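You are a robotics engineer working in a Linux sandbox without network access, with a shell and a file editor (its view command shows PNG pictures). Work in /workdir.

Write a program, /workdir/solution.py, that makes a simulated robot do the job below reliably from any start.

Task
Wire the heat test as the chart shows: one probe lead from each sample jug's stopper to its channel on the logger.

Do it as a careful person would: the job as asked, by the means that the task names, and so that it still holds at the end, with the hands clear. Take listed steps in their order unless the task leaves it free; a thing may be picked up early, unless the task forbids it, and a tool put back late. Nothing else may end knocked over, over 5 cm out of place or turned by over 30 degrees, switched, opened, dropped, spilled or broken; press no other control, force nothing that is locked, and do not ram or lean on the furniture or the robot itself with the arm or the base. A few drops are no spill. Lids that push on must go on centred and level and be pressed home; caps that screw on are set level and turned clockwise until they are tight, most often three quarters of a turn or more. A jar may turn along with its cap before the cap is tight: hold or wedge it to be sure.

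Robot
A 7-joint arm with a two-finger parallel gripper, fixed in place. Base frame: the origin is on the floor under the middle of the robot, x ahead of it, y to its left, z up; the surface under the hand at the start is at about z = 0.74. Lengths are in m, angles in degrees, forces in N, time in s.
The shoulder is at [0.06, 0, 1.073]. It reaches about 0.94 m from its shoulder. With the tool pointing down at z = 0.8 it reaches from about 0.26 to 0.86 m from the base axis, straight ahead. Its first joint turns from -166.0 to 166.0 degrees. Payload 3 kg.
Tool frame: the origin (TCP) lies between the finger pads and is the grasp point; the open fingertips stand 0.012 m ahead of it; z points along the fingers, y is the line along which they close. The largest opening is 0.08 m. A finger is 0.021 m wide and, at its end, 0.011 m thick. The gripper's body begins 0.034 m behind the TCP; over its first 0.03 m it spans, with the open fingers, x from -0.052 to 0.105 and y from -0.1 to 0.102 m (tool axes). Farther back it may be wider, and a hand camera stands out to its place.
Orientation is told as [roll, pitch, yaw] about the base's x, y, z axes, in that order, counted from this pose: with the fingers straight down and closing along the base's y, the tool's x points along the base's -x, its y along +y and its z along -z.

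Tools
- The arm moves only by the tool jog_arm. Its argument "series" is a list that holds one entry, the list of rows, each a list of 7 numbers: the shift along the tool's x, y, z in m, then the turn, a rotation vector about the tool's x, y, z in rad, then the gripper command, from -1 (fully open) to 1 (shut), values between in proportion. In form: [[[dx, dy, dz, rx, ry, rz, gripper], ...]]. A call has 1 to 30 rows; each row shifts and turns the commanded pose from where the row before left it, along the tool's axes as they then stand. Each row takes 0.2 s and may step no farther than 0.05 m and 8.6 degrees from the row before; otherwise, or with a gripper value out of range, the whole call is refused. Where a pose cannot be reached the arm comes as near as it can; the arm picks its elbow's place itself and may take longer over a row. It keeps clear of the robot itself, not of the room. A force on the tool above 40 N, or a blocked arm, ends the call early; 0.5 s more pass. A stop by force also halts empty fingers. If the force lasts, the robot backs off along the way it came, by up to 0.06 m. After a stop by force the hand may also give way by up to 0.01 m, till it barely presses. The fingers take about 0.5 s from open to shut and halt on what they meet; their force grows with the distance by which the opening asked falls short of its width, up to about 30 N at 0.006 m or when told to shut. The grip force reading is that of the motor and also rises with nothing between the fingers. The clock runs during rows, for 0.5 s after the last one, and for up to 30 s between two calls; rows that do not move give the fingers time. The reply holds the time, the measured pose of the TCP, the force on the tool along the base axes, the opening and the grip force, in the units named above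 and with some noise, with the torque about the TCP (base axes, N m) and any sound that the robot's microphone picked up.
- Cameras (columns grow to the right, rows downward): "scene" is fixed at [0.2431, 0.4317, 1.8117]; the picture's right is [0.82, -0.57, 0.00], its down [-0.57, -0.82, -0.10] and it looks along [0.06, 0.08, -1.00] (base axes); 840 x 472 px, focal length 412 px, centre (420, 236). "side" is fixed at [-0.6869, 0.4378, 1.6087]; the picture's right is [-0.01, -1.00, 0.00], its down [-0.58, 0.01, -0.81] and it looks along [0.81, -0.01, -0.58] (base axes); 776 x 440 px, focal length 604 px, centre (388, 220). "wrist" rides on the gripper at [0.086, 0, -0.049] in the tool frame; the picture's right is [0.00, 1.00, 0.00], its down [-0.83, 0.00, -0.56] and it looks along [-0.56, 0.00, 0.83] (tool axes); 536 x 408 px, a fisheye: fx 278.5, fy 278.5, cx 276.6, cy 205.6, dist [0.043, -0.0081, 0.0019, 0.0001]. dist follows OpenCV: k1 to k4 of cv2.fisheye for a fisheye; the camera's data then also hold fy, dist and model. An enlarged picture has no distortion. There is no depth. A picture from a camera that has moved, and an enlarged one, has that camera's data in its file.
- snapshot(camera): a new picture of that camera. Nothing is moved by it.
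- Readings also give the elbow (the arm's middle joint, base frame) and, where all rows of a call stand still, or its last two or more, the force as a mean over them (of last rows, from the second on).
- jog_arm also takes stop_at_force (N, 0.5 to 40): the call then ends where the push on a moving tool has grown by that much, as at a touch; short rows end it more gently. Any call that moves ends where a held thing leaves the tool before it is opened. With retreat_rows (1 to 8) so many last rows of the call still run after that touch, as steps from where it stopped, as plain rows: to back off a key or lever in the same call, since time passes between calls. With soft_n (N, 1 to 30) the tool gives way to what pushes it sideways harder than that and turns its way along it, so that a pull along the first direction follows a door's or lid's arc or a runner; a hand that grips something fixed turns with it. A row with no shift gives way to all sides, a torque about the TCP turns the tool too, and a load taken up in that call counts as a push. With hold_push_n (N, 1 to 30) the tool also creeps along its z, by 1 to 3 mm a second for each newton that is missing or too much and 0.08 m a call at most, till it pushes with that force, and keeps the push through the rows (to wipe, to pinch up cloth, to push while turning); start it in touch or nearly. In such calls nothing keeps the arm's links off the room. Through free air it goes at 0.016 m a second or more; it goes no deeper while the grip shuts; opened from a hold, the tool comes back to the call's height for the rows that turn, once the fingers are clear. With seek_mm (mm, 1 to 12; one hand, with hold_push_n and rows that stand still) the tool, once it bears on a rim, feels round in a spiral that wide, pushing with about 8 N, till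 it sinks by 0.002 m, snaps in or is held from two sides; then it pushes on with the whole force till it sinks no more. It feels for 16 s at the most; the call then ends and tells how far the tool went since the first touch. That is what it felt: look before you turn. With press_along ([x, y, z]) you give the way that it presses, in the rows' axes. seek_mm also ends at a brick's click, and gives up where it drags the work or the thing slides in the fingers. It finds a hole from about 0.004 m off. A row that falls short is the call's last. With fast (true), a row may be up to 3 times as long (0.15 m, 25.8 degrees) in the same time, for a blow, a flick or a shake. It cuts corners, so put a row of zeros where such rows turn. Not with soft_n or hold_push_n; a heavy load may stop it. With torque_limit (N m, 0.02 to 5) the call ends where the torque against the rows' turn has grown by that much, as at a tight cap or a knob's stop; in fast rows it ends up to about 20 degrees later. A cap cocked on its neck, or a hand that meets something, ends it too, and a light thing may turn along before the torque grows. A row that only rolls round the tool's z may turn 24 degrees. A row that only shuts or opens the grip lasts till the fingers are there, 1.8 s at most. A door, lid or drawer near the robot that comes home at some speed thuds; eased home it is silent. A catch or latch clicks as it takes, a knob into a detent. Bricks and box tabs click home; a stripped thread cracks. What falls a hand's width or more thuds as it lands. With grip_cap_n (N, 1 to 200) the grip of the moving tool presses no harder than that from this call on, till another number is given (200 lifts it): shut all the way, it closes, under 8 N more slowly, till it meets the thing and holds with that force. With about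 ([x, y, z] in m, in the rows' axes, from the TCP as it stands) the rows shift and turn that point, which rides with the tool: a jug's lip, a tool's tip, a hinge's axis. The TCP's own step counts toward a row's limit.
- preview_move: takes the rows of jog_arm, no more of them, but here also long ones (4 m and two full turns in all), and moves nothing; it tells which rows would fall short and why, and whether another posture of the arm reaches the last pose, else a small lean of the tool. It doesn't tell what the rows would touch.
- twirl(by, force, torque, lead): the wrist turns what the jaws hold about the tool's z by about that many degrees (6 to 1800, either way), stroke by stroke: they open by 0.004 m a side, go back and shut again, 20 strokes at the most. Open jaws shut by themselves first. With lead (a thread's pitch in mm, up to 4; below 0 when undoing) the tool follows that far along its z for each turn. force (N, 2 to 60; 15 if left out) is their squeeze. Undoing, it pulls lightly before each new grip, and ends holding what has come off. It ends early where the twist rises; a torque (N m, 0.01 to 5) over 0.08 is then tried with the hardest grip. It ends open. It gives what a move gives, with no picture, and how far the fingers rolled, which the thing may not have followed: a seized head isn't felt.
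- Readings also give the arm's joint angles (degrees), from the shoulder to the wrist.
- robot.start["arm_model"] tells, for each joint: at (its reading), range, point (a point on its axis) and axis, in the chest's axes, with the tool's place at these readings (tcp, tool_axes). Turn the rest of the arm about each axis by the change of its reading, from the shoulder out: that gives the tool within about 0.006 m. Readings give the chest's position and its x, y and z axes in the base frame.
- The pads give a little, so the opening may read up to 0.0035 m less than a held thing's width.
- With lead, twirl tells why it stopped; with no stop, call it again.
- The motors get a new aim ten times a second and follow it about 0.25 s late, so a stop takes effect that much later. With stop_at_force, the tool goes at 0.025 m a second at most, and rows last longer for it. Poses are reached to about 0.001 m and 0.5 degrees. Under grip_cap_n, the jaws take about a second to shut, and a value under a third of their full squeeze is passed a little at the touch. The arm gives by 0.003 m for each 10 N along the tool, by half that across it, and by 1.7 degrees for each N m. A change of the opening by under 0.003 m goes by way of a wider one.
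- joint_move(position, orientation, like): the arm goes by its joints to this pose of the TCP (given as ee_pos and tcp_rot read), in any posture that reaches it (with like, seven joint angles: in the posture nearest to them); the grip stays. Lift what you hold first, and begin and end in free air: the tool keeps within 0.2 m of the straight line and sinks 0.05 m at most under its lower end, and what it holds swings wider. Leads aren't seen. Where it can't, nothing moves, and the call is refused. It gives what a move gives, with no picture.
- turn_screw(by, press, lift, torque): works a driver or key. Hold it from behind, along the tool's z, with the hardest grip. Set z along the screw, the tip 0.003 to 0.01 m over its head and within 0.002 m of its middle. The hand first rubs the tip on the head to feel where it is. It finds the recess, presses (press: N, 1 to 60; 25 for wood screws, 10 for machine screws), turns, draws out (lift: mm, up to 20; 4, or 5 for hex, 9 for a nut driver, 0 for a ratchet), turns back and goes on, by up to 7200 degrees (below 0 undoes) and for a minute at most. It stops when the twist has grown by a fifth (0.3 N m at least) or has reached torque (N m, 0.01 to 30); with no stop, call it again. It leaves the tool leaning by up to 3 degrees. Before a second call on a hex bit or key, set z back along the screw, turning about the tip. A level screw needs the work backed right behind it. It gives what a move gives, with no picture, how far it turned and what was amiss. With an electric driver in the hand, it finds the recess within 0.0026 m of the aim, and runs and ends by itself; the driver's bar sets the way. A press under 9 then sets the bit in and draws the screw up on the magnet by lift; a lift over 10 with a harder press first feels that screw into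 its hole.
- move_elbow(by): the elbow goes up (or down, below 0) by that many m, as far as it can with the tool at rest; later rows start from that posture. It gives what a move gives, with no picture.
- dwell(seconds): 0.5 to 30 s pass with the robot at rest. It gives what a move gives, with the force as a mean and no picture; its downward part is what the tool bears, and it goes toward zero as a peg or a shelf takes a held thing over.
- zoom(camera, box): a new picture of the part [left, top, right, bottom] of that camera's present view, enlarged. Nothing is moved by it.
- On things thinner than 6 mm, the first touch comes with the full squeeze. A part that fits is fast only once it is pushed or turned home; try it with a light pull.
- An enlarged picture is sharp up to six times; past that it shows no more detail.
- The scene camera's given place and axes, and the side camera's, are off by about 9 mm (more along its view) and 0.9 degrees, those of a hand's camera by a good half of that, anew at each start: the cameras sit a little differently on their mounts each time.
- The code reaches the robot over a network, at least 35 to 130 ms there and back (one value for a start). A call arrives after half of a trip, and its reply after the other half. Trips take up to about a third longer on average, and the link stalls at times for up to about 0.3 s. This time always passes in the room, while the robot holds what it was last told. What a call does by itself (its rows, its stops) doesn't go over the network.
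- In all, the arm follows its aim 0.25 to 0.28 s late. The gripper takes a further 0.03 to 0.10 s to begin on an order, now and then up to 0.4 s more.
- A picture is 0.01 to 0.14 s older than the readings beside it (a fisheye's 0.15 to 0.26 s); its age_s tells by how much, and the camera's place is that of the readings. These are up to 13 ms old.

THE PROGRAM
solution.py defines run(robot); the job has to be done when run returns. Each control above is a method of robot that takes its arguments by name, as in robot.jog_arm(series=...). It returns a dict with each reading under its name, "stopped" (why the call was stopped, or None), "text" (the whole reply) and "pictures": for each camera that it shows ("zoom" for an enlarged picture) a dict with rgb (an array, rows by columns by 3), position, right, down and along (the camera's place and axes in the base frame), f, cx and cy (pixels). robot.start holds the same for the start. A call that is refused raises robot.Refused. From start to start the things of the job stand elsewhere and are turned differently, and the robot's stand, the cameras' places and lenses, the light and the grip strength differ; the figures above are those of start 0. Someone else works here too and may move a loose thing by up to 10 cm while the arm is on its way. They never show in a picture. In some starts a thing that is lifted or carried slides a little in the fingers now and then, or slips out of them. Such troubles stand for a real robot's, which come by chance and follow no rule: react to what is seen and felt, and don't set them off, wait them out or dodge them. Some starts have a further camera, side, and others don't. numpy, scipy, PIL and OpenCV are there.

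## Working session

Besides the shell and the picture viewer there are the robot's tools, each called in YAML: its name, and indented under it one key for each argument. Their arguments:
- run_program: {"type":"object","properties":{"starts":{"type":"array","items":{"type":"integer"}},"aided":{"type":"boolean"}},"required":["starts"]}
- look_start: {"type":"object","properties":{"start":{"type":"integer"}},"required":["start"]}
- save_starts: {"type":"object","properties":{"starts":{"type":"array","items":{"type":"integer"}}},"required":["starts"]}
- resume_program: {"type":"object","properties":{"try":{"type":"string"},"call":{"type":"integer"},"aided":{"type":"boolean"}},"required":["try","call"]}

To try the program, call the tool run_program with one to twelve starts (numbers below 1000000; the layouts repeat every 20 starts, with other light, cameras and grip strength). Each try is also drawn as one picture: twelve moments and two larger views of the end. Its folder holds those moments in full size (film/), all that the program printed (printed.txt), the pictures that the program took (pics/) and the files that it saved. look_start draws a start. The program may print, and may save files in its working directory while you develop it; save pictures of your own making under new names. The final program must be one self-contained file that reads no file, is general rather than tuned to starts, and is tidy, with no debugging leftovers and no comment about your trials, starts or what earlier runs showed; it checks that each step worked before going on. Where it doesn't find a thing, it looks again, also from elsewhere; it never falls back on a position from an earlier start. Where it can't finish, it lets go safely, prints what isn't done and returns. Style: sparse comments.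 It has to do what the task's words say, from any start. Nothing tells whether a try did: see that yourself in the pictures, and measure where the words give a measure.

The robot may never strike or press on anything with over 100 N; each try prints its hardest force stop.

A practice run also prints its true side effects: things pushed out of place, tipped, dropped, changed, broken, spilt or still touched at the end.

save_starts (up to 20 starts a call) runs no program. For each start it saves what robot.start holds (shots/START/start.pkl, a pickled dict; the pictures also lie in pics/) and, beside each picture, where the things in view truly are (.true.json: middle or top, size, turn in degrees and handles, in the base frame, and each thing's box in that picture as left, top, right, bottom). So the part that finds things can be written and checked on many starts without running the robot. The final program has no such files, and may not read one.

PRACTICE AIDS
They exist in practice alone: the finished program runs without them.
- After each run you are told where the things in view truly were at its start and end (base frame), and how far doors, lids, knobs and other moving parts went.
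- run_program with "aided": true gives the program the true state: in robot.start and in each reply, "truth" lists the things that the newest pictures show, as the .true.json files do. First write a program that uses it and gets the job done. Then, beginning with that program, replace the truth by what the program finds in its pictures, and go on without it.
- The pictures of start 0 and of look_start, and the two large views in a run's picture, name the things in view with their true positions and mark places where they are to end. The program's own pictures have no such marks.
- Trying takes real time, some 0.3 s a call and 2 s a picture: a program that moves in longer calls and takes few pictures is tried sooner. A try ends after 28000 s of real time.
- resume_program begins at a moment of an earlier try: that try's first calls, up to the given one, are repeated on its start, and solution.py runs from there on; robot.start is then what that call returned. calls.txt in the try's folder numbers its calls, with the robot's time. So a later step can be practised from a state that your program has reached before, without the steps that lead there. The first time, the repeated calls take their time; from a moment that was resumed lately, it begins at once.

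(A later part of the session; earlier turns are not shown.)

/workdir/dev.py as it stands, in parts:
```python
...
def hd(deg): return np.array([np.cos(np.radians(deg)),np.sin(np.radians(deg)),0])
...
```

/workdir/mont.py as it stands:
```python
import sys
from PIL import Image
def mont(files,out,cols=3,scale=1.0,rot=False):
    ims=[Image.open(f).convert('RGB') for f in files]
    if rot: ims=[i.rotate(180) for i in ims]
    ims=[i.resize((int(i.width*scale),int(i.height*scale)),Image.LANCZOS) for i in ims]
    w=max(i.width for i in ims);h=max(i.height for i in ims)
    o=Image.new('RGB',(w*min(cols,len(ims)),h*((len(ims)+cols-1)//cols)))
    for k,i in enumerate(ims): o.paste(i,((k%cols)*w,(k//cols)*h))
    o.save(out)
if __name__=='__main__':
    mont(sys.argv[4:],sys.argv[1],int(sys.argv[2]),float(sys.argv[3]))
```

View /workdir/start0/pics/000_scene.png

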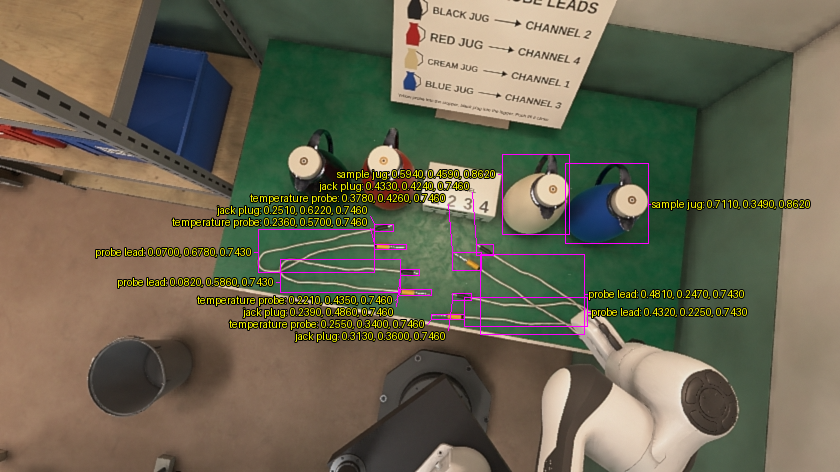

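View /workdir/start0/pics/000_side.png

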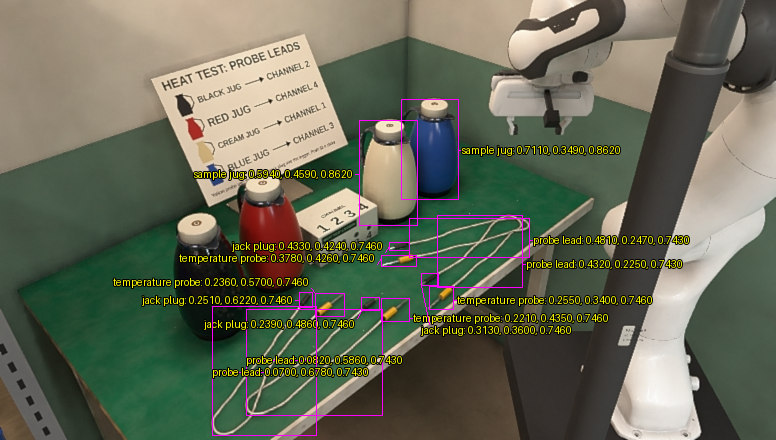

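```bash
cd /workdir; cat > t.py <<'E'
from dev import *
import json,glob
for s in range(20):
    st=pickle.load(open(f'shots/{s}/start.pkl','rb'))
    if s==0: print(st.keys()); print(json.load(open(glob.glob(f'shots/{s}/pics/*scene.true.json')[0]))[:2]); print(st['arm_model'])
    print(s,st['ee_pos'],st['joint angles'],{k:(np.round(v['position'],2).tolist(),v['rgb'].shape[:2],round(v['f']),'dist' in v) for k,v in st['pictures'].items() if k!='wrist'})
E
python t.py; python -c "
from PIL import Image
for i in range(5): print(Image.open(f'v/sc{i}.png').size)"
```

```text
dict_keys(['stopped', 'text', 'time', 'ee_pos', 'tcp_rot', 'ft_force', 'moment', 'grip_width', 'finger_force', 'joint angles', 'elbow', 'chest position', 'chest axes', 'pictures', 'arm_model'])
(1680, 944)
(1680, 944)
(1680, 944)
(1680, 944)
(1680, 944)Traceback (most recent call last):
  File "/workdir/t.py", line 5, in <module>
    if s==0: print(st.keys()); print(json.load(open(glob.glob(f'shots/{s}/pics/*scene.true.json')[0]))[:2]); print(st['arm_model'])
                                     ~~~~~~~~~~~~~~~~~~~~~~~~~~~~~~~~~~~~~~~~~~~~~~~~~~~~~~~~~~~~~~~~~^^^^
KeyError: slice(None, 2, None)
```

View /workdir/v/sc3.png

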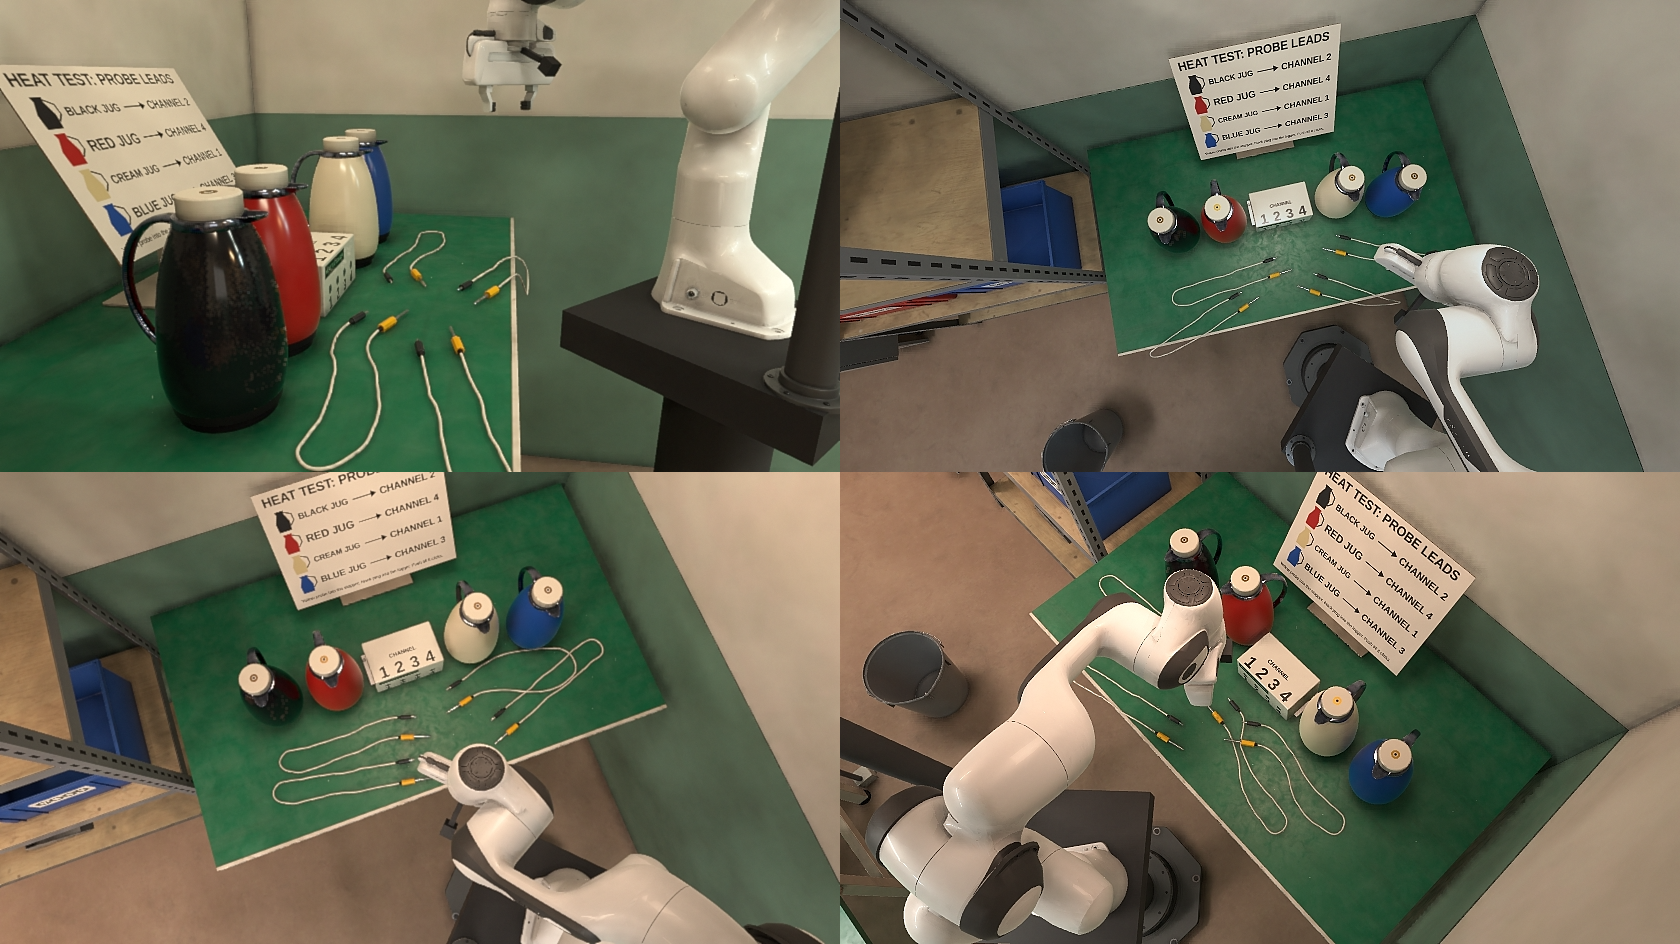

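```bash
cd /workdir; cat > t.py <<'E'
from dev import *
import json,glob
for s in range(20):
    st=pickle.load(open(f'shots/{s}/start.pkl','rb'))
    if s==0: print(open(glob.glob(f'shots/{s}/pics/*scene.true.json')[0]).read()[:1500]); print(st['arm_model']); print(st['text'])
    print(s,st['ee_pos'],st['joint angles'],{k:(np.round(v['position'],2).tolist(),v['rgb'].shape[:2],round(v['f']),'dist' in v) for k,v in st['pictures'].items() if k!='wrist'})
E
python t.py
```

```text
{"time_s": 0.0, "things": [{"name": "probe lead", "centre": [0.082, 0.586, 0.743], "corners": [[0.19, 0.461, 0.746], [0.222, 0.502, 0.746], [-0.008, 0.696, 0.743], [-0.035, 0.674, 0.746]], "top_z": 0.746, "box": [280, 259, 400, 292]}, {"name": "temperature probe", "centre": [0.221, 0.435, 0.746], "size": [0.013, 0.013, 0.085], "yaw": 49.0, "tilt": 90, "foot_top_z": [0.739, 0.754], "box": [399, 289, 431, 295]}, {"name": "jack plug", "centre": [0.239, 0.486, 0.746], "size": [0.012, 0.012, 0.05], "yaw": 49.0, "tilt": 90, "foot_top_z": [0.739, 0.753], "box": [400, 269, 419, 275]}, {"name": "probe lead", "centre": [0.07, 0.678, 0.743], "corners": [[0.205, 0.595, 0.746], [0.23, 0.631, 0.746], [-0.057, 0.743, 0.742], [-0.069, 0.711, 0.742]], "top_z": 0.746, "box": [258, 229, 374, 272]}, {"name": "temperature probe", "centre": [0.236, 0.57, 0.746], "size": [0.013, 0.013, 0.085], "yaw": 51.0, "tilt": 90, "foot_top_z": [0.739, 0.754], "box": [374, 244, 406, 249]}, {"name": "jack plug", "centre": [0.251, 0.622, 0.746], "size": [0.012, 0.012, 0.05], "yaw": 76.0, "tilt": 90, "foot_top_z": [0.74, 0.752], "box": [374, 224, 393, 231]}, {"name": "probe lead", "centre": [0.432, 0.225, 0.743], "corners": [[0.53, 0.122, 0.743], [0.555, 0.15, 0.746], [0.329, 0.344, 0.746], [0.286, 0.315, 0.746]], "top_z": 0.746, "box":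 [464, 297, 587, 326]}, {"name": "temperature probe", "centre": [0.255, 0.34, 0.746], "size": [0.013, 0.013, 0.085], "yaw": 52.0, "tilt": 90, "foot_top_z": [0.739, 0.754], "box": [4
{'at': [18.34, -23.59, 2.27, 146.76, 1.09, 56.84, 19.82], 'range': [[-164.0, 164.0], [-99.0, 99.0], [-164.0, 164.0], [6.0, 174.0], [-164.0, 164.0], [-33.0, 179.0], [-209.0, 119.0]], 'point': [[0.06, 0.0, 0.0], [0.06, 0.0, 0.0], [-0.0601, -0.0398, 0.2896], [0.0106, -0.0129, 0.3226], [0.3549, 0.1129, 0.1815], [0.3549, 0.1129, 0.1815], [0.4377, 0.1427, 0.0745]], 'axis': [[0.0, 0.0, 1.0], [-0.3147, 0.9492, 0.0], [-0.3799, -0.126, 0.9164], [-0.3488, 0.9371, -0.0158], [0.7874, 0.2839, -0.5472], [-0.3391, 0.9407, 0.0001], [-0.0002, 0.0, -1.0]], 'slides': [False, False, False, False, False, False, False], 'tcp': [0.4377, 0.1427, -0.0255], 'tool_axes': [[-1.0, 0.0, 0.0002], [0.0, 1.0, 0.0], [-0.0002, 0.0, -1.0]]}
time: 0.0
ee_pos: [0.4377, 0.1427, 1.0475]
tcp_rot: [0.0, 0.0, 0.0]
ft_force: [0.0, -0.1, 0.4]
moment: [-0.03, -0.03, 0.0]
grip_width: 0.0801
finger_force: 0.0
joint angles: [18.3, -23.6, 2.3, 146.8, 1.1, 56.8, 19.8]
elbow: [0.0101, -0.0114, 1.393]
chest position: [-0.0001, -0.0, 1.0731]
chest axes: [[1.0, 0.0, 0.0], [0.0, 1.0, 0.0], [0.0, 0.0, 1.0]]
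0 [0.4377, 0.1427, 1.0475] [18.3, -23.6, 2.3, 146.8, 1.1, 56.8, 19.8] {'scene': ([0.24, 0.43, 1.81], (472, 840), 412, False), 'side': ([-0.69, 0.44, 1.61], (440, 776), 604, False)}
1 [0.0911, 0.3864, 1.1095] [74.4, -30.4, 9.7, 142.6, 5.3, 67.6, 80.7] {'scene': ([0.22, 0.43, 1.8], (472, 840), 386, False), 'side': ([-0.44, 0.69, 1.37], (440, 776), 431, False)}
2 [0.3902, 0.1277, 1.1049] [24.4, -36.5, -2.8, 148.0, -1.8, 68.5, 22.8] {'scene': ([0.19, 0.38, 1.8], (472, 840), 420, False), 'side': ([-0.37, 0.53, 1.47], (440, 776), 462, False)}
3 [-0.0404, 0.4698, 1.0677] [55.1, -15.9, 44.5, 131.5, 12.7, 60.6, 92.2] {'scene': ([-0.56, 0.65, 1.12], (472, 840), 625, False), 'side': ([0.05, 0.32, 1.79], (440, 776), 510, False)}
4 [0.5069, 0.0322, 1.096] [3.9, -18.3, 0.2, 134.5, 0.1, 63.8, 4.0] {'scene': ([0.27, 0.38, 1.82], (472, 840), 439, False), 'side': ([-0.44, 0.62, 1.88], (440, 776), 588, False)}
5 [-0.0977, 0.4753, 1.1012] [63.2, -12.8, 42.5, 124.5, 9.5, 65.3, 101.0] {'scene': ([0.1, 0.0, 2.07], (472, 840), 582, False), 'side': ([-0.04, 0.58, 1.75], (440, 776), 455, False)}
6 [0.3772, 0.3845, 1.0489] [49.6, -6.9, 0.8, 130.1, 0.1, 56.9, 50.4] {'scene': ([0.39, -0.04, 2.1], (472, 840), 578, False), 'side': ([0.39, 0.62, 1.77], (440, 776), 388, False)}
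7 [0.3876, 0.2917, 1.051] [41.7, -17.4, 0.0, 140.6, 0.0, 56.8, 41.7] {'scene': ([0.45, 0.5, 1.81], (472, 840), 389, False), 'side': ([-0.12, 0.62, 1.63], (440, 776), 436, False)}
8 [0.4281, 0.2344, 1.02] [31.8, -15.4, 0.7, 143.6, 0.2, 51.8, 32.3] {'scene': ([0.35, 0.37, 1.81], (472, 840), 468, False), 'side': ([-0.32, 0.66, 1.48], (440, 776), 470, False)}
9 [-0.0497, 0.4516, 1.0452] [51.1, -19.6, 50.1, 136.0, 17.7, 58.1, 90.0] {'scene': ([-0.03, 0.27, 2.11], (472, 840), 648, False), 'side': ([0.3, 0.69, 1.77], (440, 776), 398, False)}
10 [-0.0456, 0.4831, 1.0826] [44.6, -16.8, 54.1, 127.3, 15.1, 63.5, 90.6] {'scene': ([-0.5, 0.49, 1.17], (472, 840), 648, False), 'side': ([0.23, 0.23, 1.78], (440, 776), 360, False)}
11 [0.4572, 0.049, 1.0566] [7.0, -24.9, 0.1, 146.5, 0.0, 58.4, 7.0] {'scene': ([0.22, 0.44, 1.79], (472, 840), 395, False), 'side': ([-0.62, 0.54, 1.62], (440, 776), 604, False)}
12 [0.3911, 0.1263, 1.0472] [20.0, -33.4, 0.9, 154.5, 0.6, 58.9, 20.4] {'scene': ([-0.36, 0.89, 1.1], (472, 840), 565, False), 'side': ([0.03, 0.52, 1.74], (440, 776), 370, False)}
13 [0.3676, 0.2667, 1.1068] [41.9, -26.2, -0.9, 140.0, -0.4, 66.3, 41.3] {'scene': ([0.19, 0.53, 1.8], (472, 840), 328, False), 'side': ([-0.41, 0.5, 1.45], (440, 776), 438, False)}
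14 [0.1654, 0.3375, 1.0343] [72.4, -32.5, 0.2, 155.9, 0.2, 56.6, 72.5] {'scene': ([0.04, 0.36, 2.13], (472, 840), 559, False), 'side': ([0.63, 0.19, 2.1], (440, 776), 604, False)}
15 [0.3202, 0.3993, 1.0946] [62.1, -13.3, -4.9, 129.8, -1.3, 63.4, 57.9] {'scene': ([0.43, -0.04, 2.09], (472, 840), 578, False), 'side': ([0.06, 0.78, 2.09], (440, 776), 599, False)}
16 [0.1493, 0.5348, 1.0492] [80.2, 0.3, 0.3, 121.4, 0.0, 58.2, 80.5] {'scene': ([-0.37, 0.86, 1.1], (472, 840), 648, False), 'side': ([0.43, 0.03, 1.75], (440, 776), 406, False)}
17 [0.3034, 0.4457, 1.0447] [59.4, -5.1, 1.9, 128.6, 0.2, 56.5, 61.2] {'scene': ([-0.43, 0.44, 1.06], (472, 840), 648, False), 'side': ([0.38, 0.04, 2.1], (440, 776), 516, False)}
18 [0.0514, 0.3734, 1.1147] [69.5, -34.9, 18.7, 143.8, 11.3, 70.0, 81.2] {'scene': ([-0.45, 0.64, 1.27], (472, 840), 648, False), 'side': ([0.02, 0.34, 1.75], (440, 776), 361, False)}
19 [0.5199, 0.1748, 1.0468] [20.6, -7.9, 0.2, 131.4, 0.0, 56.4, 20.8] {'scene': ([0.05, 0.47, 2.12], (472, 840), 550, False), 'side': ([0.67, 0.47, 1.78], (440, 776), 368, False)}
```

View /workdir/v/sc4.png

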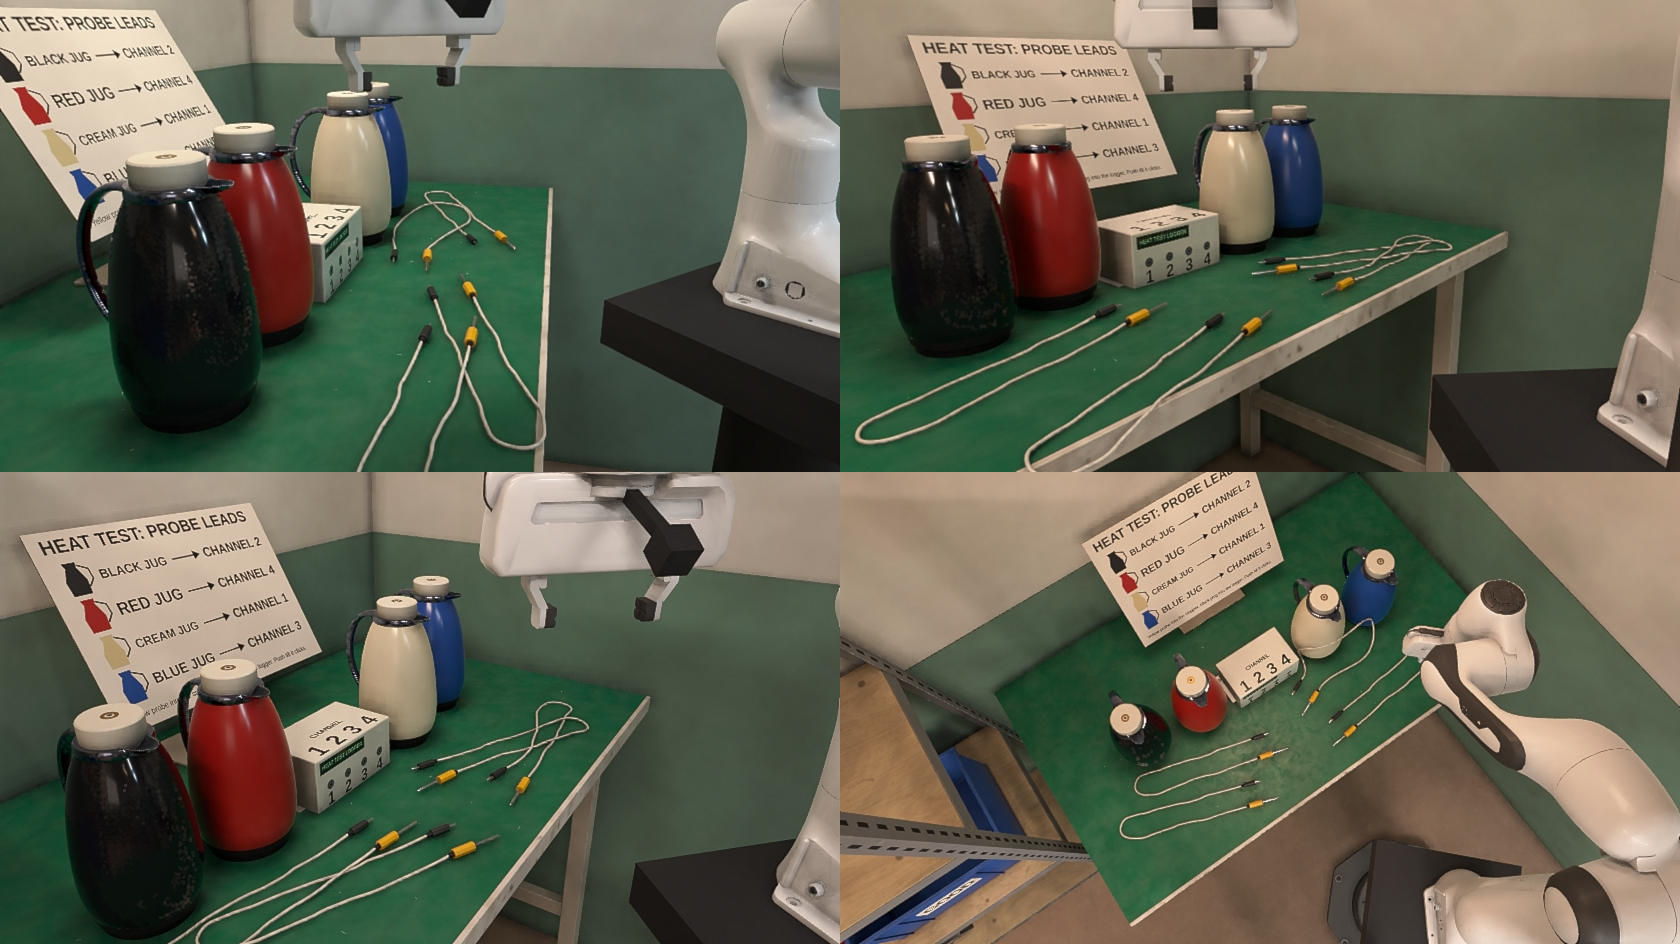

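```bash
cd /workdir; for r in 005 006 007 008; do ls runs/${r}_start0/pics/*.png | xargs -n1 basename | tr '\n' ' '; echo; done; python mont.py v/a.png 4 0.75 $(ls runs/005_start0/pics/*zoom*.png | tail -4) $(ls runs/007_start0/pics/*zoom*.png | head -4)  $(ls runs/008_start0/pics/*zoom*.png | head -4)
```

```text
000_scene.png 000_side.png 000_wrist.png 006_wrist.png 008_wrist.png 014_zoom.png 016_zoom.png 017_zoom.png 021_zoom.png 026_zoom.png 027_wrist.png 028_side.png 029_scene.png 030_zoom.png 
027_zoom.png 033_wrist.png 034_zoom.png 041_wrist.png 042_zoom.png 049_wrist.png 050_zoom.png 057_wrist.png 058_zoom.png 065_wrist.png 066_zoom.png 073_wrist.png 074_zoom.png 108_wrist.png 109_zoom.png 
111_wrist.png 114_scene.png 119_wrist.png 124_wrist.png 125_zoom.png 128_wrist.png 129_zoom.png 131_scene.png 135_wrist.png 137_wrist.png 138_zoom.png 139_scene.png 140_side.png 141_side.png 142_zoom.png 
140_zoom.png 143_wrist.png 144_zoom.png 152_wrist.png 153_zoom.png 168_wrist.png 169_zoom.png 181_wrist.png 182_zoom.png 187_wrist.png 189_wrist.png 191_wrist.png 192_side.png 193_zoom.png 
```

View /workdir/v/a.png

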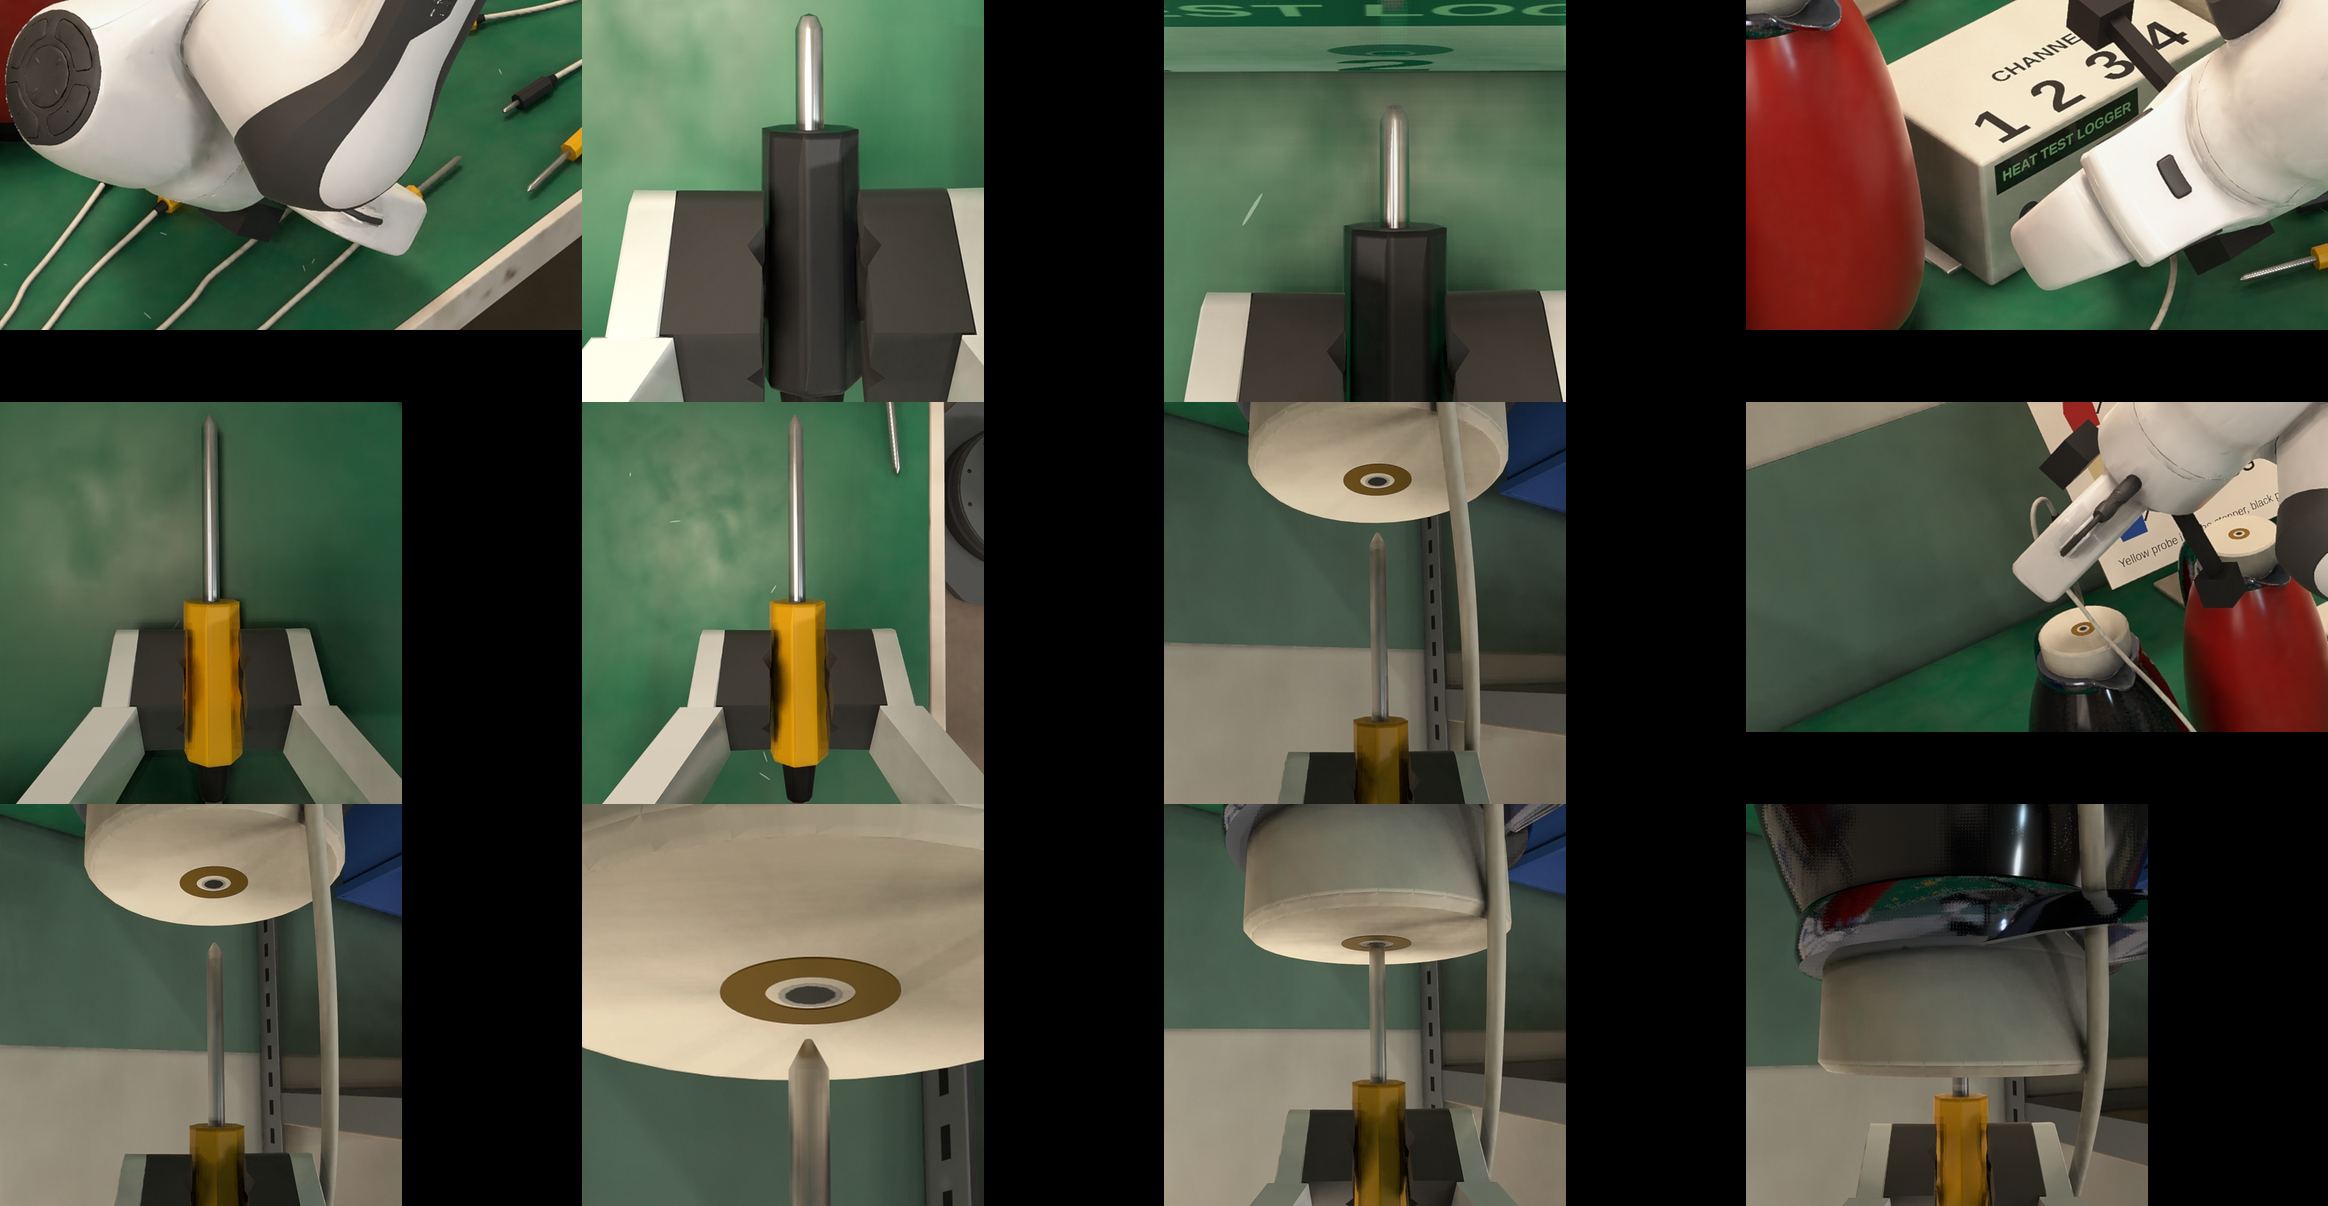

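```bash
cd /workdir; cut -c1-260 runs/010_start17/printed.txt | head -40; cat runs/010_start17/calls.txt | cut -c1-150 | head -20; cat > t.py <<'E'
from dev import *
import json,glob
U=hd(-45);V=hd(45)
for s in range(20):
    T={}
    for f in glob.glob(f'shots/{s}/pics/*.true.json'):
        for t in json.load(open(f))['things']: T[(t['name'],tuple(t['centre']))]=t
    o={}
    for (n,c) in T: o.setdefault(n,[]).append((int(np.dot(c,U)*1000),int(np.dot(c,V)*1000),int(c[2]*1000)))
    print(s,sorted(o['sample jug']),'\n     plug',sorted(o['jack plug']),'\n     probe',sorted(o['temperature probe']), set(o)-{'sample jug','jack plug','temperature probe','probe lead'})
E
python t.py
```

```text
want [ 52.2  -4.    2.2 126.6   0.2  57.5   9.3] 2.220446049250313e-16
1.759206771850586 []
2.1 [0.3597 0.42   1.0497] [0.1, 0.0, 45.1] err [-0.3  0.  -0.3] [0.0706 0.0708 0.1   ] F [-0.8, 0.2, -0.9] w 0.0801 0.0 q [56.8, -4.1, -2.3, 126.7, -0.1, 57.4, 9.5] {}
   fk err [-0.0852 -0.2829  0.0252]
/workdir/dev.py:89: RuntimeWarning: divide by zero encountered in scalar divide
  q=np.clip(q+d*min(1,.3/np.abs(d).max()),*s.lim.T)
want [ 21.9  -4.8  32.1 126.6   3.   57.5   7.2] 0.0
1.4875380992889404 []
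3.7 [0.3603 0.4201 1.0498] [0.1, 0.0, 45.0] err [ 0.3  0.1 -0.2] [ 0.0707  0.0707 -0.    ] F [0.6, 0.2, -0.3] w 0.0801 0.1 q [22.1, -4.7, 31.8, 126.5, 3.0, 57.5, 7.2] {}
   fk err [0.1558 0.1483 0.349 ]
want [ 40.6  16.5  -8.4 127.1  53.8  63.   40.2] 5.147892387644517e-16
1.5813004970550537 []
5.6 [0.4197 0.3596 0.9   ] [0.2, 45.1, -45.0] err [-0.3 -0.4  0. ] [ 0.1706 -0.0292 -0.1415] F [0.3, 0.1, -0.1] w 0.0801 0.1 q [38.4, 16.3, -6.1, 127.3, 53.5, 62.5, 40.2] {}
   fk err [0.2752 0.3043 0.2245]
want [110.   44.3 -49.5 116.3 141.4  11.4  77.4] 3.885780586188048e-16
3.41325306892395 []
8.5 [0.4201 0.5001 0.8601] [-0.1, 45.2, -135.0] err [0.1 0.1 0.1] [ 0.1913 -0.0915  0.0708] F [0.6, 0.2, -0.2] w 0.0801 0.0 q [108.6, 43.4, -48.4, 115.9, 143.2, 10.8, 74.4] {}
   fk err [ 0.6289 -0.0266  0.2678]
10.2 [0.4294 0.51   0.8194] [-0.1, 45.2, -134.9] err [-0.6  0.  -0.6] [ 0.1914 -0.0913  0.1708] F [-0.5, 0.6, -0.5] w 0.0322 0.1 q [106.0, 50.5, -46.5, 111.8, 146.6, 13.5, 74.7] {}
11.5 [0.4198 0.4998 0.8602] [-0.1, 45.2, -134.9] err [-0.2 -0.2  0.2] [ 0.1914 -0.0913  0.1708] F [-0.2, 0.2, -0.9] w 0.0322 0.0 q [108.2, 42.9, -47.9, 115.9, 143.7, 10.6, 73.4] {}
want [   2.7   23.2   47.8  123.7 -114.2   15.5  -75.1] 5.578801654593729e-16
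4.473602056503296 []
18.3 [0.4196 0.4995 0.95  ] [0.0, 45.0, -135.1] err [-0.4 -0.5  0. ] [ 0.  -0.  -0.1] F [0.2, 0.0, 0.0] w 0.0322 0.0 q [4.1, 22.5, 46.3, 123.7, -114.1, 14.9, -74.5] {}
   fk err [-0.0595 -0.0097  0.0687]
want [ 52.2  -4.    2.2 126.6   0.2  57.5   9.3] 2.220446049250313e-16
2.529329776763916 []
21.8 [0.3601 0.42   1.0499] [0.0, 0.1, 44.7] err [ 0.1  0.  -0.1] [-0.0705  0.0709 -0.3   ] F [-1.0, -0.4, 0.6] w 0.0322 0.0 q [47.7, -4.0, 6.7, 126.4, 0.5, 57.6, 9.4] {}
   fk err [0.1176 0.5515 0.7864]
want [   4.    31.    47.3  122.5 -125.    20.7  -68.1] 1.9229626863835638e-16
2.4052178859710693 []
25.5 [0.4203 0.4999 0.8995] [0.4, 45.1, -134.7] err [ 0.3 -0.1 -0.5] [-0.1284 -0.2709  0.0169] F [-0.2, 0.4, -1.1] w 0.0322 0.0 q [5.3, 30.4, 46.0, 122.3, -125.2, 20.3, -67.5] {}
   fk err [-0.2597  0.3739  0.2656]
27.0 [0.4295 0.5106 0.8199] [0.3, 45.1, -134.8] err [-0.5  0.6 -0.1] [-0.0788 -0.2207 -0.0123] F [0.1, 0.9, 0.1] w 0.0322 0.1 q [8.9, 43.8, 42.9, 116.8, -136.3, 26.8, -62.8] {}
28.8 [0.4205 0.4991 0.8994] [0.3, 45.0, -134.9] err [ 0.5 -0.9 -0.6] [-0.1499 -0.1501 -0.1121] F [0.7, -0.6, -0.2] w 0.0322 0.0 q [6.3, 29.9, 44.8, 122.2, -125.3, 19.6, -66.7] {}
want [  38.6   23.    11.4  117.9 -133.2    8.3  -46.7] 4.1910000110727263e-16
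1.701369047164917 []
30.5 [0.4203 0.4995 0.9005] [0.0, 45.1, -135.1] err [ 0.3 -0.5  0.5] [ 0.0706 -0.0708 -0.1   ] F [-0.3, 1.0, -0.7] w 0.0322 0.1 q [37.1, 23.0, 12.9, 118.2, -132.6, 8.8, -47.7] {}
   fk err [-0.1001  0.1946  0.0735]
want [  38.6   23.5   11.   117.2 -133.4    7.8  -46.8] 2.7194799110210365e-16
0.567347526550293 []
1 2.1 s joint_move
2 3.7 s joint_move
3 5.6 s joint_move
4 8.5 s joint_move
5 10.2 s jog_arm
6 10.2 s snapshot
7 10.3 s snapshot
8 11.5 s jog_arm
9 18.3 s joint_move
10 21.8 s joint_move
11 25.5 s joint_move
12 27.0 s jog_arm
13 27.1 s snapshot
14 27.2 s snapshot
15 28.8 s jog_arm
16 30.5 s joint_move
17 31.3 s joint_move
18 33.0 s jog_arm
19 33.0 s snapshot
20 33.1 s snapshot
0 [(95, 744, 862), (255, 749, 862)] 
     plug [(-262, 617, 746), (-174, 512, 746), (-33, 475, 746), (6, 605, 746)] 
     probe [(-236, 569, 746), (-151, 463, 746), (-60, 420, 746), (-33, 568, 746)] set()
1 [(-300, 706, 862)] 
     plug [(-324, 430, 746), (-158, 568, 746), (24, 465, 746), (32, 575, 746)] 
     probe [(-280, 392, 746), (-169, 514, 746), (2, 415, 746), (40, 521, 746)] set()
2 [(91, 698, 862), (258, 709, 862)] 
     plug [(-204, 420, 746), (-161, 530, 746), (37, 564, 746), (69, 428, 746)] 
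     probe [(-171, 375, 746), (-137, 480, 746), (2, 525, 746), (43, 379, 746)] set()
3 [(-460, 693, 862), (-310, 693, 862)] 
     plug [(-217, 438, 746), (-188, 593, 746), (-67, 517, 746), (60, 482, 746)] 
     probe [(-207, 384, 746), (-169, 541, 746), (-74, 463, 746), (52, 428, 746)] set()
4 [(138, 702, 862), (311, 695, 862)] 
     plug [(-251, 477, 746), (-148, 554, 746), (9, 430, 746), (20, 591, 746)] 
     probe [(-230, 425, 746), (-138, 500, 746), (-21, 384, 746), (16, 537, 746)] set()Traceback (most recent call last):
  File "/workdir/t.py", line 10, in <module>
    print(s,sorted(o['sample jug']),'\n     plug',sorted(o['jack plug']),'\n     probe',sorted(o['temperature probe']), set(o)-{'sample jug','jack plug','temperature probe','probe lead'})
                   ~^^^^^^^^^^^^^^
KeyError: 'sample jug'
```

```bash
mkdir -p /workdir/src && cd /workdir && cat > src/a_base.py <<'E'
"""Wires the heat test: a probe lead from each jug's stopper to the channel that the chart gives it."""
import itertools
from dataclasses import dataclass, field

import cv2
import numpy as np
from scipy import ndimage
from scipy.optimize import least_squares, linear_sum_assignment
from scipy.sparse import csr_matrix
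from scipy.sparse.csgraph import dijkstra
from scipy.spatial.transform import Rotation

X, Y, Z = np.eye(3)
FINGERS_DOWN = np.diag([-1.0, 1.0, -1.0])
NOMINAL_TABLE = 0.74

SOCKET_HEIGHT = 0.036
SOCKET_PITCH = 0.040
SOCKET_RADIUS = 0.00735
LOGGER_SIZE = np.array([0.180, 0.102, 0.085])
JUG_HEIGHT = 0.244
JUG_PROFILE = ([0.0, 0.02, 0.08, 0.13, 0.17, 0.195, 0.205, 0.222, 0.228, 0.244],
               [0.060, 0.064, 0.068, 0.065, 0.056, 0.047, 0.062, 0.062, 0.034, 0.034])


class Trouble(Exception):
    """A step could not be done."""


# ---------------------------------------------------------------- geometry

def unit(v):
    v = np.asarray(v, float)
    return v / (np.linalg.norm(v, axis=-1, keepdims=True) + 1e-12)


def flat(v):
    return np.asarray(v, float) * [1, 1, 0]


def dist(a, b):
    return float(np.linalg.norm(np.subtract(a, b)))


def turn(axis, degrees):
    return Rotation.from_rotvec(unit(axis) * np.radians(degrees)).as_matrix()


def rotvec(matrix):
    return Rotation.from_matrix(matrix).as_rotvec()


def heading(angle):
    return np.array([np.cos(angle), np.sin(angle), 0.0])


def bearing(v):
    return float(np.arctan2(v[1], v[0]))


def hold(tip_way, lean, side=-Z):
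    """Tool axes for holding a thing that points along tip_way, with the camera looking at its tip.

    side is the way from the hand to the thing across its axis; the fingers lean towards the tip.
    """
    across = unit(side - tip_way * (side @ tip_way))
    c, s = np.cos(np.radians(lean)), np.sin(np.radians(lean))
    z, x = across * c + tip_way * s, tip_way * c - across * s
    return np.column_stack([x, np.cross(z, x), z])


def peaks(score, spacing, floor):
    """Rows and columns of the local maxima above floor, best first."""
    found = np.argwhere((score >= ndimage.maximum_filter(score, spacing)) & (score > floor))
    return found[np.argsort(-score[tuple(found.T)])]


def refined_peak(score):
    """The maximum of a score map as (column, row) to a fraction of a pixel, and its value."""
    row, col = np.unravel_index(np.argmax(score), score.shape)
    place = []
    for line, i in ((score[row], col), (score[:, col], row)):
        shift = 0.0
        if 0 < i < len(line) - 1:
            shift = 0.5 * (line[i + 1] - line[i - 1]) / (2 * line[i] - line[i - 1] - line[i + 1] + 1e-9)
        place.append(i + shift)
    return np.array(place), float(score[row, col])


# ---------------------------------------------------------------- pictures

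class Sheet:
    """A pixel grid laid on a plane in the room."""

    def __init__(self, centre, right, down, width, height, step):
        self.right, self.down, self.step = right, down, step
        self.shape = (int(round(height / step)) | 1, int(round(width / step)) | 1)
        self.origin = centre - step * (right * (self.shape[1] // 2) + down * (self.shape[0] // 2))

    def point(self, col, row):
        col, row = np.asarray(col, float)[..., None], np.asarray(row, float)[..., None]
        return self.origin + self.step * (col * self.right + row * self.down)

    def pixel(self, point):
        offset = np.asarray(point) - self.origin
        return np.stack([offset @ self.right, offset @ self.down], -1) / self.step

    def points(self):
        return self.point(*np.meshgrid(np.arange(self.shape[1]), np.arange(self.shape[0])))


class View:
    """A picture with its camera; mount is the camera's shift and turn from its given place."""

    def __init__(self, picture, mount=None, tool=None, opening=0.08):
        self.rgb = np.asarray(picture["rgb"])[..., :3].astype(np.float32)
        self.given_place = np.array(picture["position"], float)
        axes = np.column_stack([picture["right"], picture["down"], picture["along"]])
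        self.given_axes = Rotation.from_matrix(axes).as_matrix()
        self.focal = np.array([picture["f"], picture.get("fy") or picture["f"]], float)
        self.centre = np.array([picture["cx"], picture["cy"]], float) - 0.5
        self.fisheye = picture.get("dist") if "fish" in str(picture.get("model")) else None
        self.tool, self.opening = tool, opening
        self.remount(np.zeros(6) if mount is None else mount)

    def remount(self, mount):
        self.place = self.given_place + self.given_axes @ mount[:3]
        self.axes = self.given_axes @ cv2.Rodrigues(np.array(mount[3:6], float))[0]

    def project(self, points):
        local = (np.asarray(points) - self.place) @ self.axes
        if self.fisheye is None:
            scale = 1 / np.maximum(local[..., 2], 1e-4)
        else:
            radius = np.hypot(local[..., 0], local[..., 1]) + 1e-12
            angle = np.arctan2(radius, local[..., 2])
            scale = angle * np.polyval(np.r_[self.fisheye[::-1], 1], angle ** 2) / radius
        return local[..., :2] * scale[..., None] * self.focal + self.centre

    def ray(self, pixel):
        x = (np.asarray(pixel, float) - self.centre) / self.focal
        if self.fisheye is not None:
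            x = cv2.fisheye.undistortPoints(x.reshape(1, 1, 2), np.eye(3), np.array(self.fisheye)).ravel()
        return self.axes @ unit(np.r_[x, 1])

    def hit(self, pixel, height):
        ray = self.ray(pixel)
        return self.place + ray * (height - self.place[2]) / min(ray[2], -1e-6)

    def sample(self, points):
        """Colours at a 2-D array of points, and where they are in the picture and not behind a finger."""
        pixels = np.clip(self.project(points), -100, 5000).astype(np.float32)
        colours = cv2.remap(self.rgb, pixels, None, cv2.INTER_CUBIC, borderMode=cv2.BORDER_REPLICATE)
        seen = cv2.remap(self.unhidden(), pixels, None, cv2.INTER_NEAREST) > 0
        return np.clip(colours, 0, 255), seen

    def unhidden(self):
        mask = np.ones(self.rgb.shape[:2], np.uint8)
        if self.tool is not None:
            place, axes = self.tool
            for side in (-1, 1):
                corners = [[x, side * (self.opening / 2 + y), z] for x in (-0.013, 0.013)
                           for y, z in ((-0.002, 0.014), (0.018, 0.014), (-0.002, -0.034), (0.032, -0.034))]
                outline = np.clip(self.project(place + np.array(corners) @ axes.T), -20000, 20000)
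                cv2.fillConvexPoly(mask, cv2.convexHull(outline.astype(np.int32)), 0)
        return mask


def grey(rgb):
    return rgb.mean(-1)


def blur(image, sigma):
    return cv2.GaussianBlur(image.astype(np.float32), (0, 0), sigma)


def greenness(rgb):
    return (rgb[..., 1] - rgb[..., 0]) / (rgb[..., 1] + rgb[..., 0] + 12)


def yellowness(rgb):
    red, green, blue = np.moveaxis(rgb, -1, 0)
    return (np.minimum(red * 0.85, green * 1.3) - blue - 2 * np.maximum(green - red, 0)) / (red + 40)


def match(image, template):
    """Normalised correlation, the same size as the image."""
    rows, cols = template.shape[0] // 2, template.shape[1] // 2
    padded = cv2.copyMakeBorder(image.astype(np.float32), rows, rows, cols, cols, cv2.BORDER_REPLICATE)
    return cv2.matchTemplate(padded, template.astype(np.float32), cv2.TM_CCOEFF_NORMED)


def rings(radii, shades, step):
    """A picture of concentric bands; the last radius only sets its size."""
    half = int(round(radii[-1] / step))
    radius = np.hypot(*np.mgrid[-half:half + 1, -half:half + 1]) * step
    picture = np.full(radius.shape, float(shades[0]))
    for edge, inner, outer in zip(radii, shades, shades[1:]):
        picture += (outer - inner) * np.clip((radius - edge) / step + 0.5, 0, 1)
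    return blur(picture, 0.7)


def probe_sightings(view, height):
    """Places of small yellow things that lie on green."""
    count, labels, stats, centres = cv2.connectedComponentsWithStats((yellowness(view.rgb) > 0.45).astype(np.uint8))
    green = greenness(view.rgb) > 0.08
    places = []
    for i in range(1, count):
        place = view.hit(centres[i], height)
        scale = view.focal[0] / dist(place, view.place)
        if not 6e-5 < stats[i, cv2.CC_STAT_AREA] / scale ** 2 < 1.2e-3 or np.linalg.norm(flat(place)) > 1.0:
            continue
        col, row, half = int(centres[i][0]), int(centres[i][1]), int(0.03 * scale) + 2
        if green[max(row - half, 0):row + half, max(col - half, 0):col + half].mean() > 0.3:
            places.append(place)
    return places
E
cat > t.py <<'E'
exec(open('src/a_base.py').read())
import pickle,json,glob
np.set_printoptions(precision=3,suppress=True,linewidth=160)
for s in range(20):
    st=pickle.load(open(f'shots/{s}/start.pkl','rb'))
    if s==0: print({k:v for k,v in st['pictures']['wrist'].items() if k!='rgb'},{k:v for k,v in st['pictures']['side'].items() if k!='rgb'})
    T=set()
    for f in glob.glob(f'shots/{s}/pics/*.true.json'):
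        for t in json.load(open(f))['things']:
            if t['name']=='temperature probe': T.add(tuple(t['centre']))
    T=np.array(list(T))
    o=[]
    for k,p in st['pictures'].items():
        P=probe_sightings(View(p),.746)
        o.append((k,[int(1000*np.linalg.norm(T-x,axis=1).min()) for x in P]))
    print(s,T.mean(0),o)
E
python t.py
```

```text
{'position': array([0.351, 0.143, 1.096]), 'right': array([ 0.   ,  1.   , -0.001]), 'down': array([0.826, 0.   , 0.563]), 'along': array([ 0.563, -0.001, -0.826]), 'f': 278.5, 'cx': 276.6, 'cy': 205.6, 'fy': 278.5, 'dist': array([ 0.043, -0.008,  0.002,  0.   ]), 'model': 'fisheye', 'age_s': 0.19} {'position': array([-0.687,  0.438,  1.609]), 'right': array([-0.012, -1.   ,  0.   ]), 'down': array([-0.58 ,  0.007, -0.814]), 'along': array([ 0.814, -0.01 , -0.58 ]), 'f': 604.4, 'cx': 388.0, 'cy': 220.0, 'age_s': 0.034}
0 [0.272 0.443 0.746] [('scene', [34, 49, 32, 43]), ('wrist', [10]), ('side', [43, 35, 27, 26])]
1 [0.254 0.398 0.746] [('scene', [30, 8, 31, 13]), ('wrist', [16, 22, 15, 20]), ('side', [39, 33, 16, 6])]
2 [0.264 0.358 0.746] [('scene', [14, 24, 13, 24]), ('wrist', [22, 20, 19]), ('side', [10, 5, 30, 27])]
3 [0.251 0.392 0.746] [('scene', [28, 25, 14, 11]), ('wrist', [17, 18, 19, 21]), ('side', [36, 3, 1, 37])]
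4 [0.261 0.393 0.746] [('scene', [8, 6, 30, 30]), ('wrist', [21]), ('side', [24, 28, 18, 20])]
5 [0.253 0.411 0.746] [('scene', [11, 6, 33, 35]), ('wrist', [19, 19, 8, 13]), ('side', [14, 15, 17, 18])]
6 [0.329 0.291 0.746] [('scene', [31, 29, 8, 9]), ('wrist', [14, 21, 22]), ('side', [20, 21, 17])]
7 [0.31  0.303 0.746] [('scene', [11, 36, 34]), ('wrist', [18, 19, 18]), ('side', [17, 19, 16, 19])]
8 [0.294 0.423 0.746] [('scene', [27, 21, 19]), ('wrist', [13, 15]), ('side', [20, 22, 15, 12])]
9 [0.274 0.369 0.746] [('scene', [24, 21, 28, 24]), ('wrist', [24, 23, 11, 8]), ('side', [12, 17, 24, 26])]
10 [0.305 0.415 0.746] [('scene', [18, 19, 30, 27]), ('wrist', [23, 22, 17]), ('side', [12, 34, 8, 33])]
11 [0.315 0.321 0.746] [('scene', [21, 24, 20, 12]), ('wrist', [16, 17]), ('side', [14, 16, 27, 21])]
12 [0.283 0.37  0.746] [('scene', [13, 6, 32, 27]), ('wrist', [20, 19, 17]), ('side', [29, 29, 10, 11])]
13 [0.257 0.452 0.746] [('scene', [28, 19, 27, 13]), ('wrist', [21, 24, 25]), ('side', [11, 15, 21, 18])]
14 [0.292 0.417 0.746] [('scene', [38, 34, 6, 7]), ('wrist', [20, 21, 22, 21]), ('side', [17, 15, 17, 17])]
15 [0.28  0.416 0.746] [('scene', [40, 27, 27]), ('wrist', [14, 19, 19, 22]), ('side', [9, 15, 21, 23])]
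16 [0.325 0.319 0.746] [('scene', [16, 22, 26, 22]), ('wrist', [11, 9, 37, 34]), ('side', [13, 11, 26])]
17 [0.407 0.387 0.746] [('scene', [40, 48, 28, 27]), ('wrist', [23, 24, 14, 18]), ('side', [22, 13, 22, 16])]
18 [0.319 0.407 0.746] [('scene', [21, 14, 35, 35]), ('wrist', [15, 15, 21, 21]), ('side', [25, 23, 14, 12])]
19 [0.353 0.44  0.746] [('scene', [20, 26, 27]), ('wrist', [10, 13]), ('side', [21, 20, 23, 27])]
```

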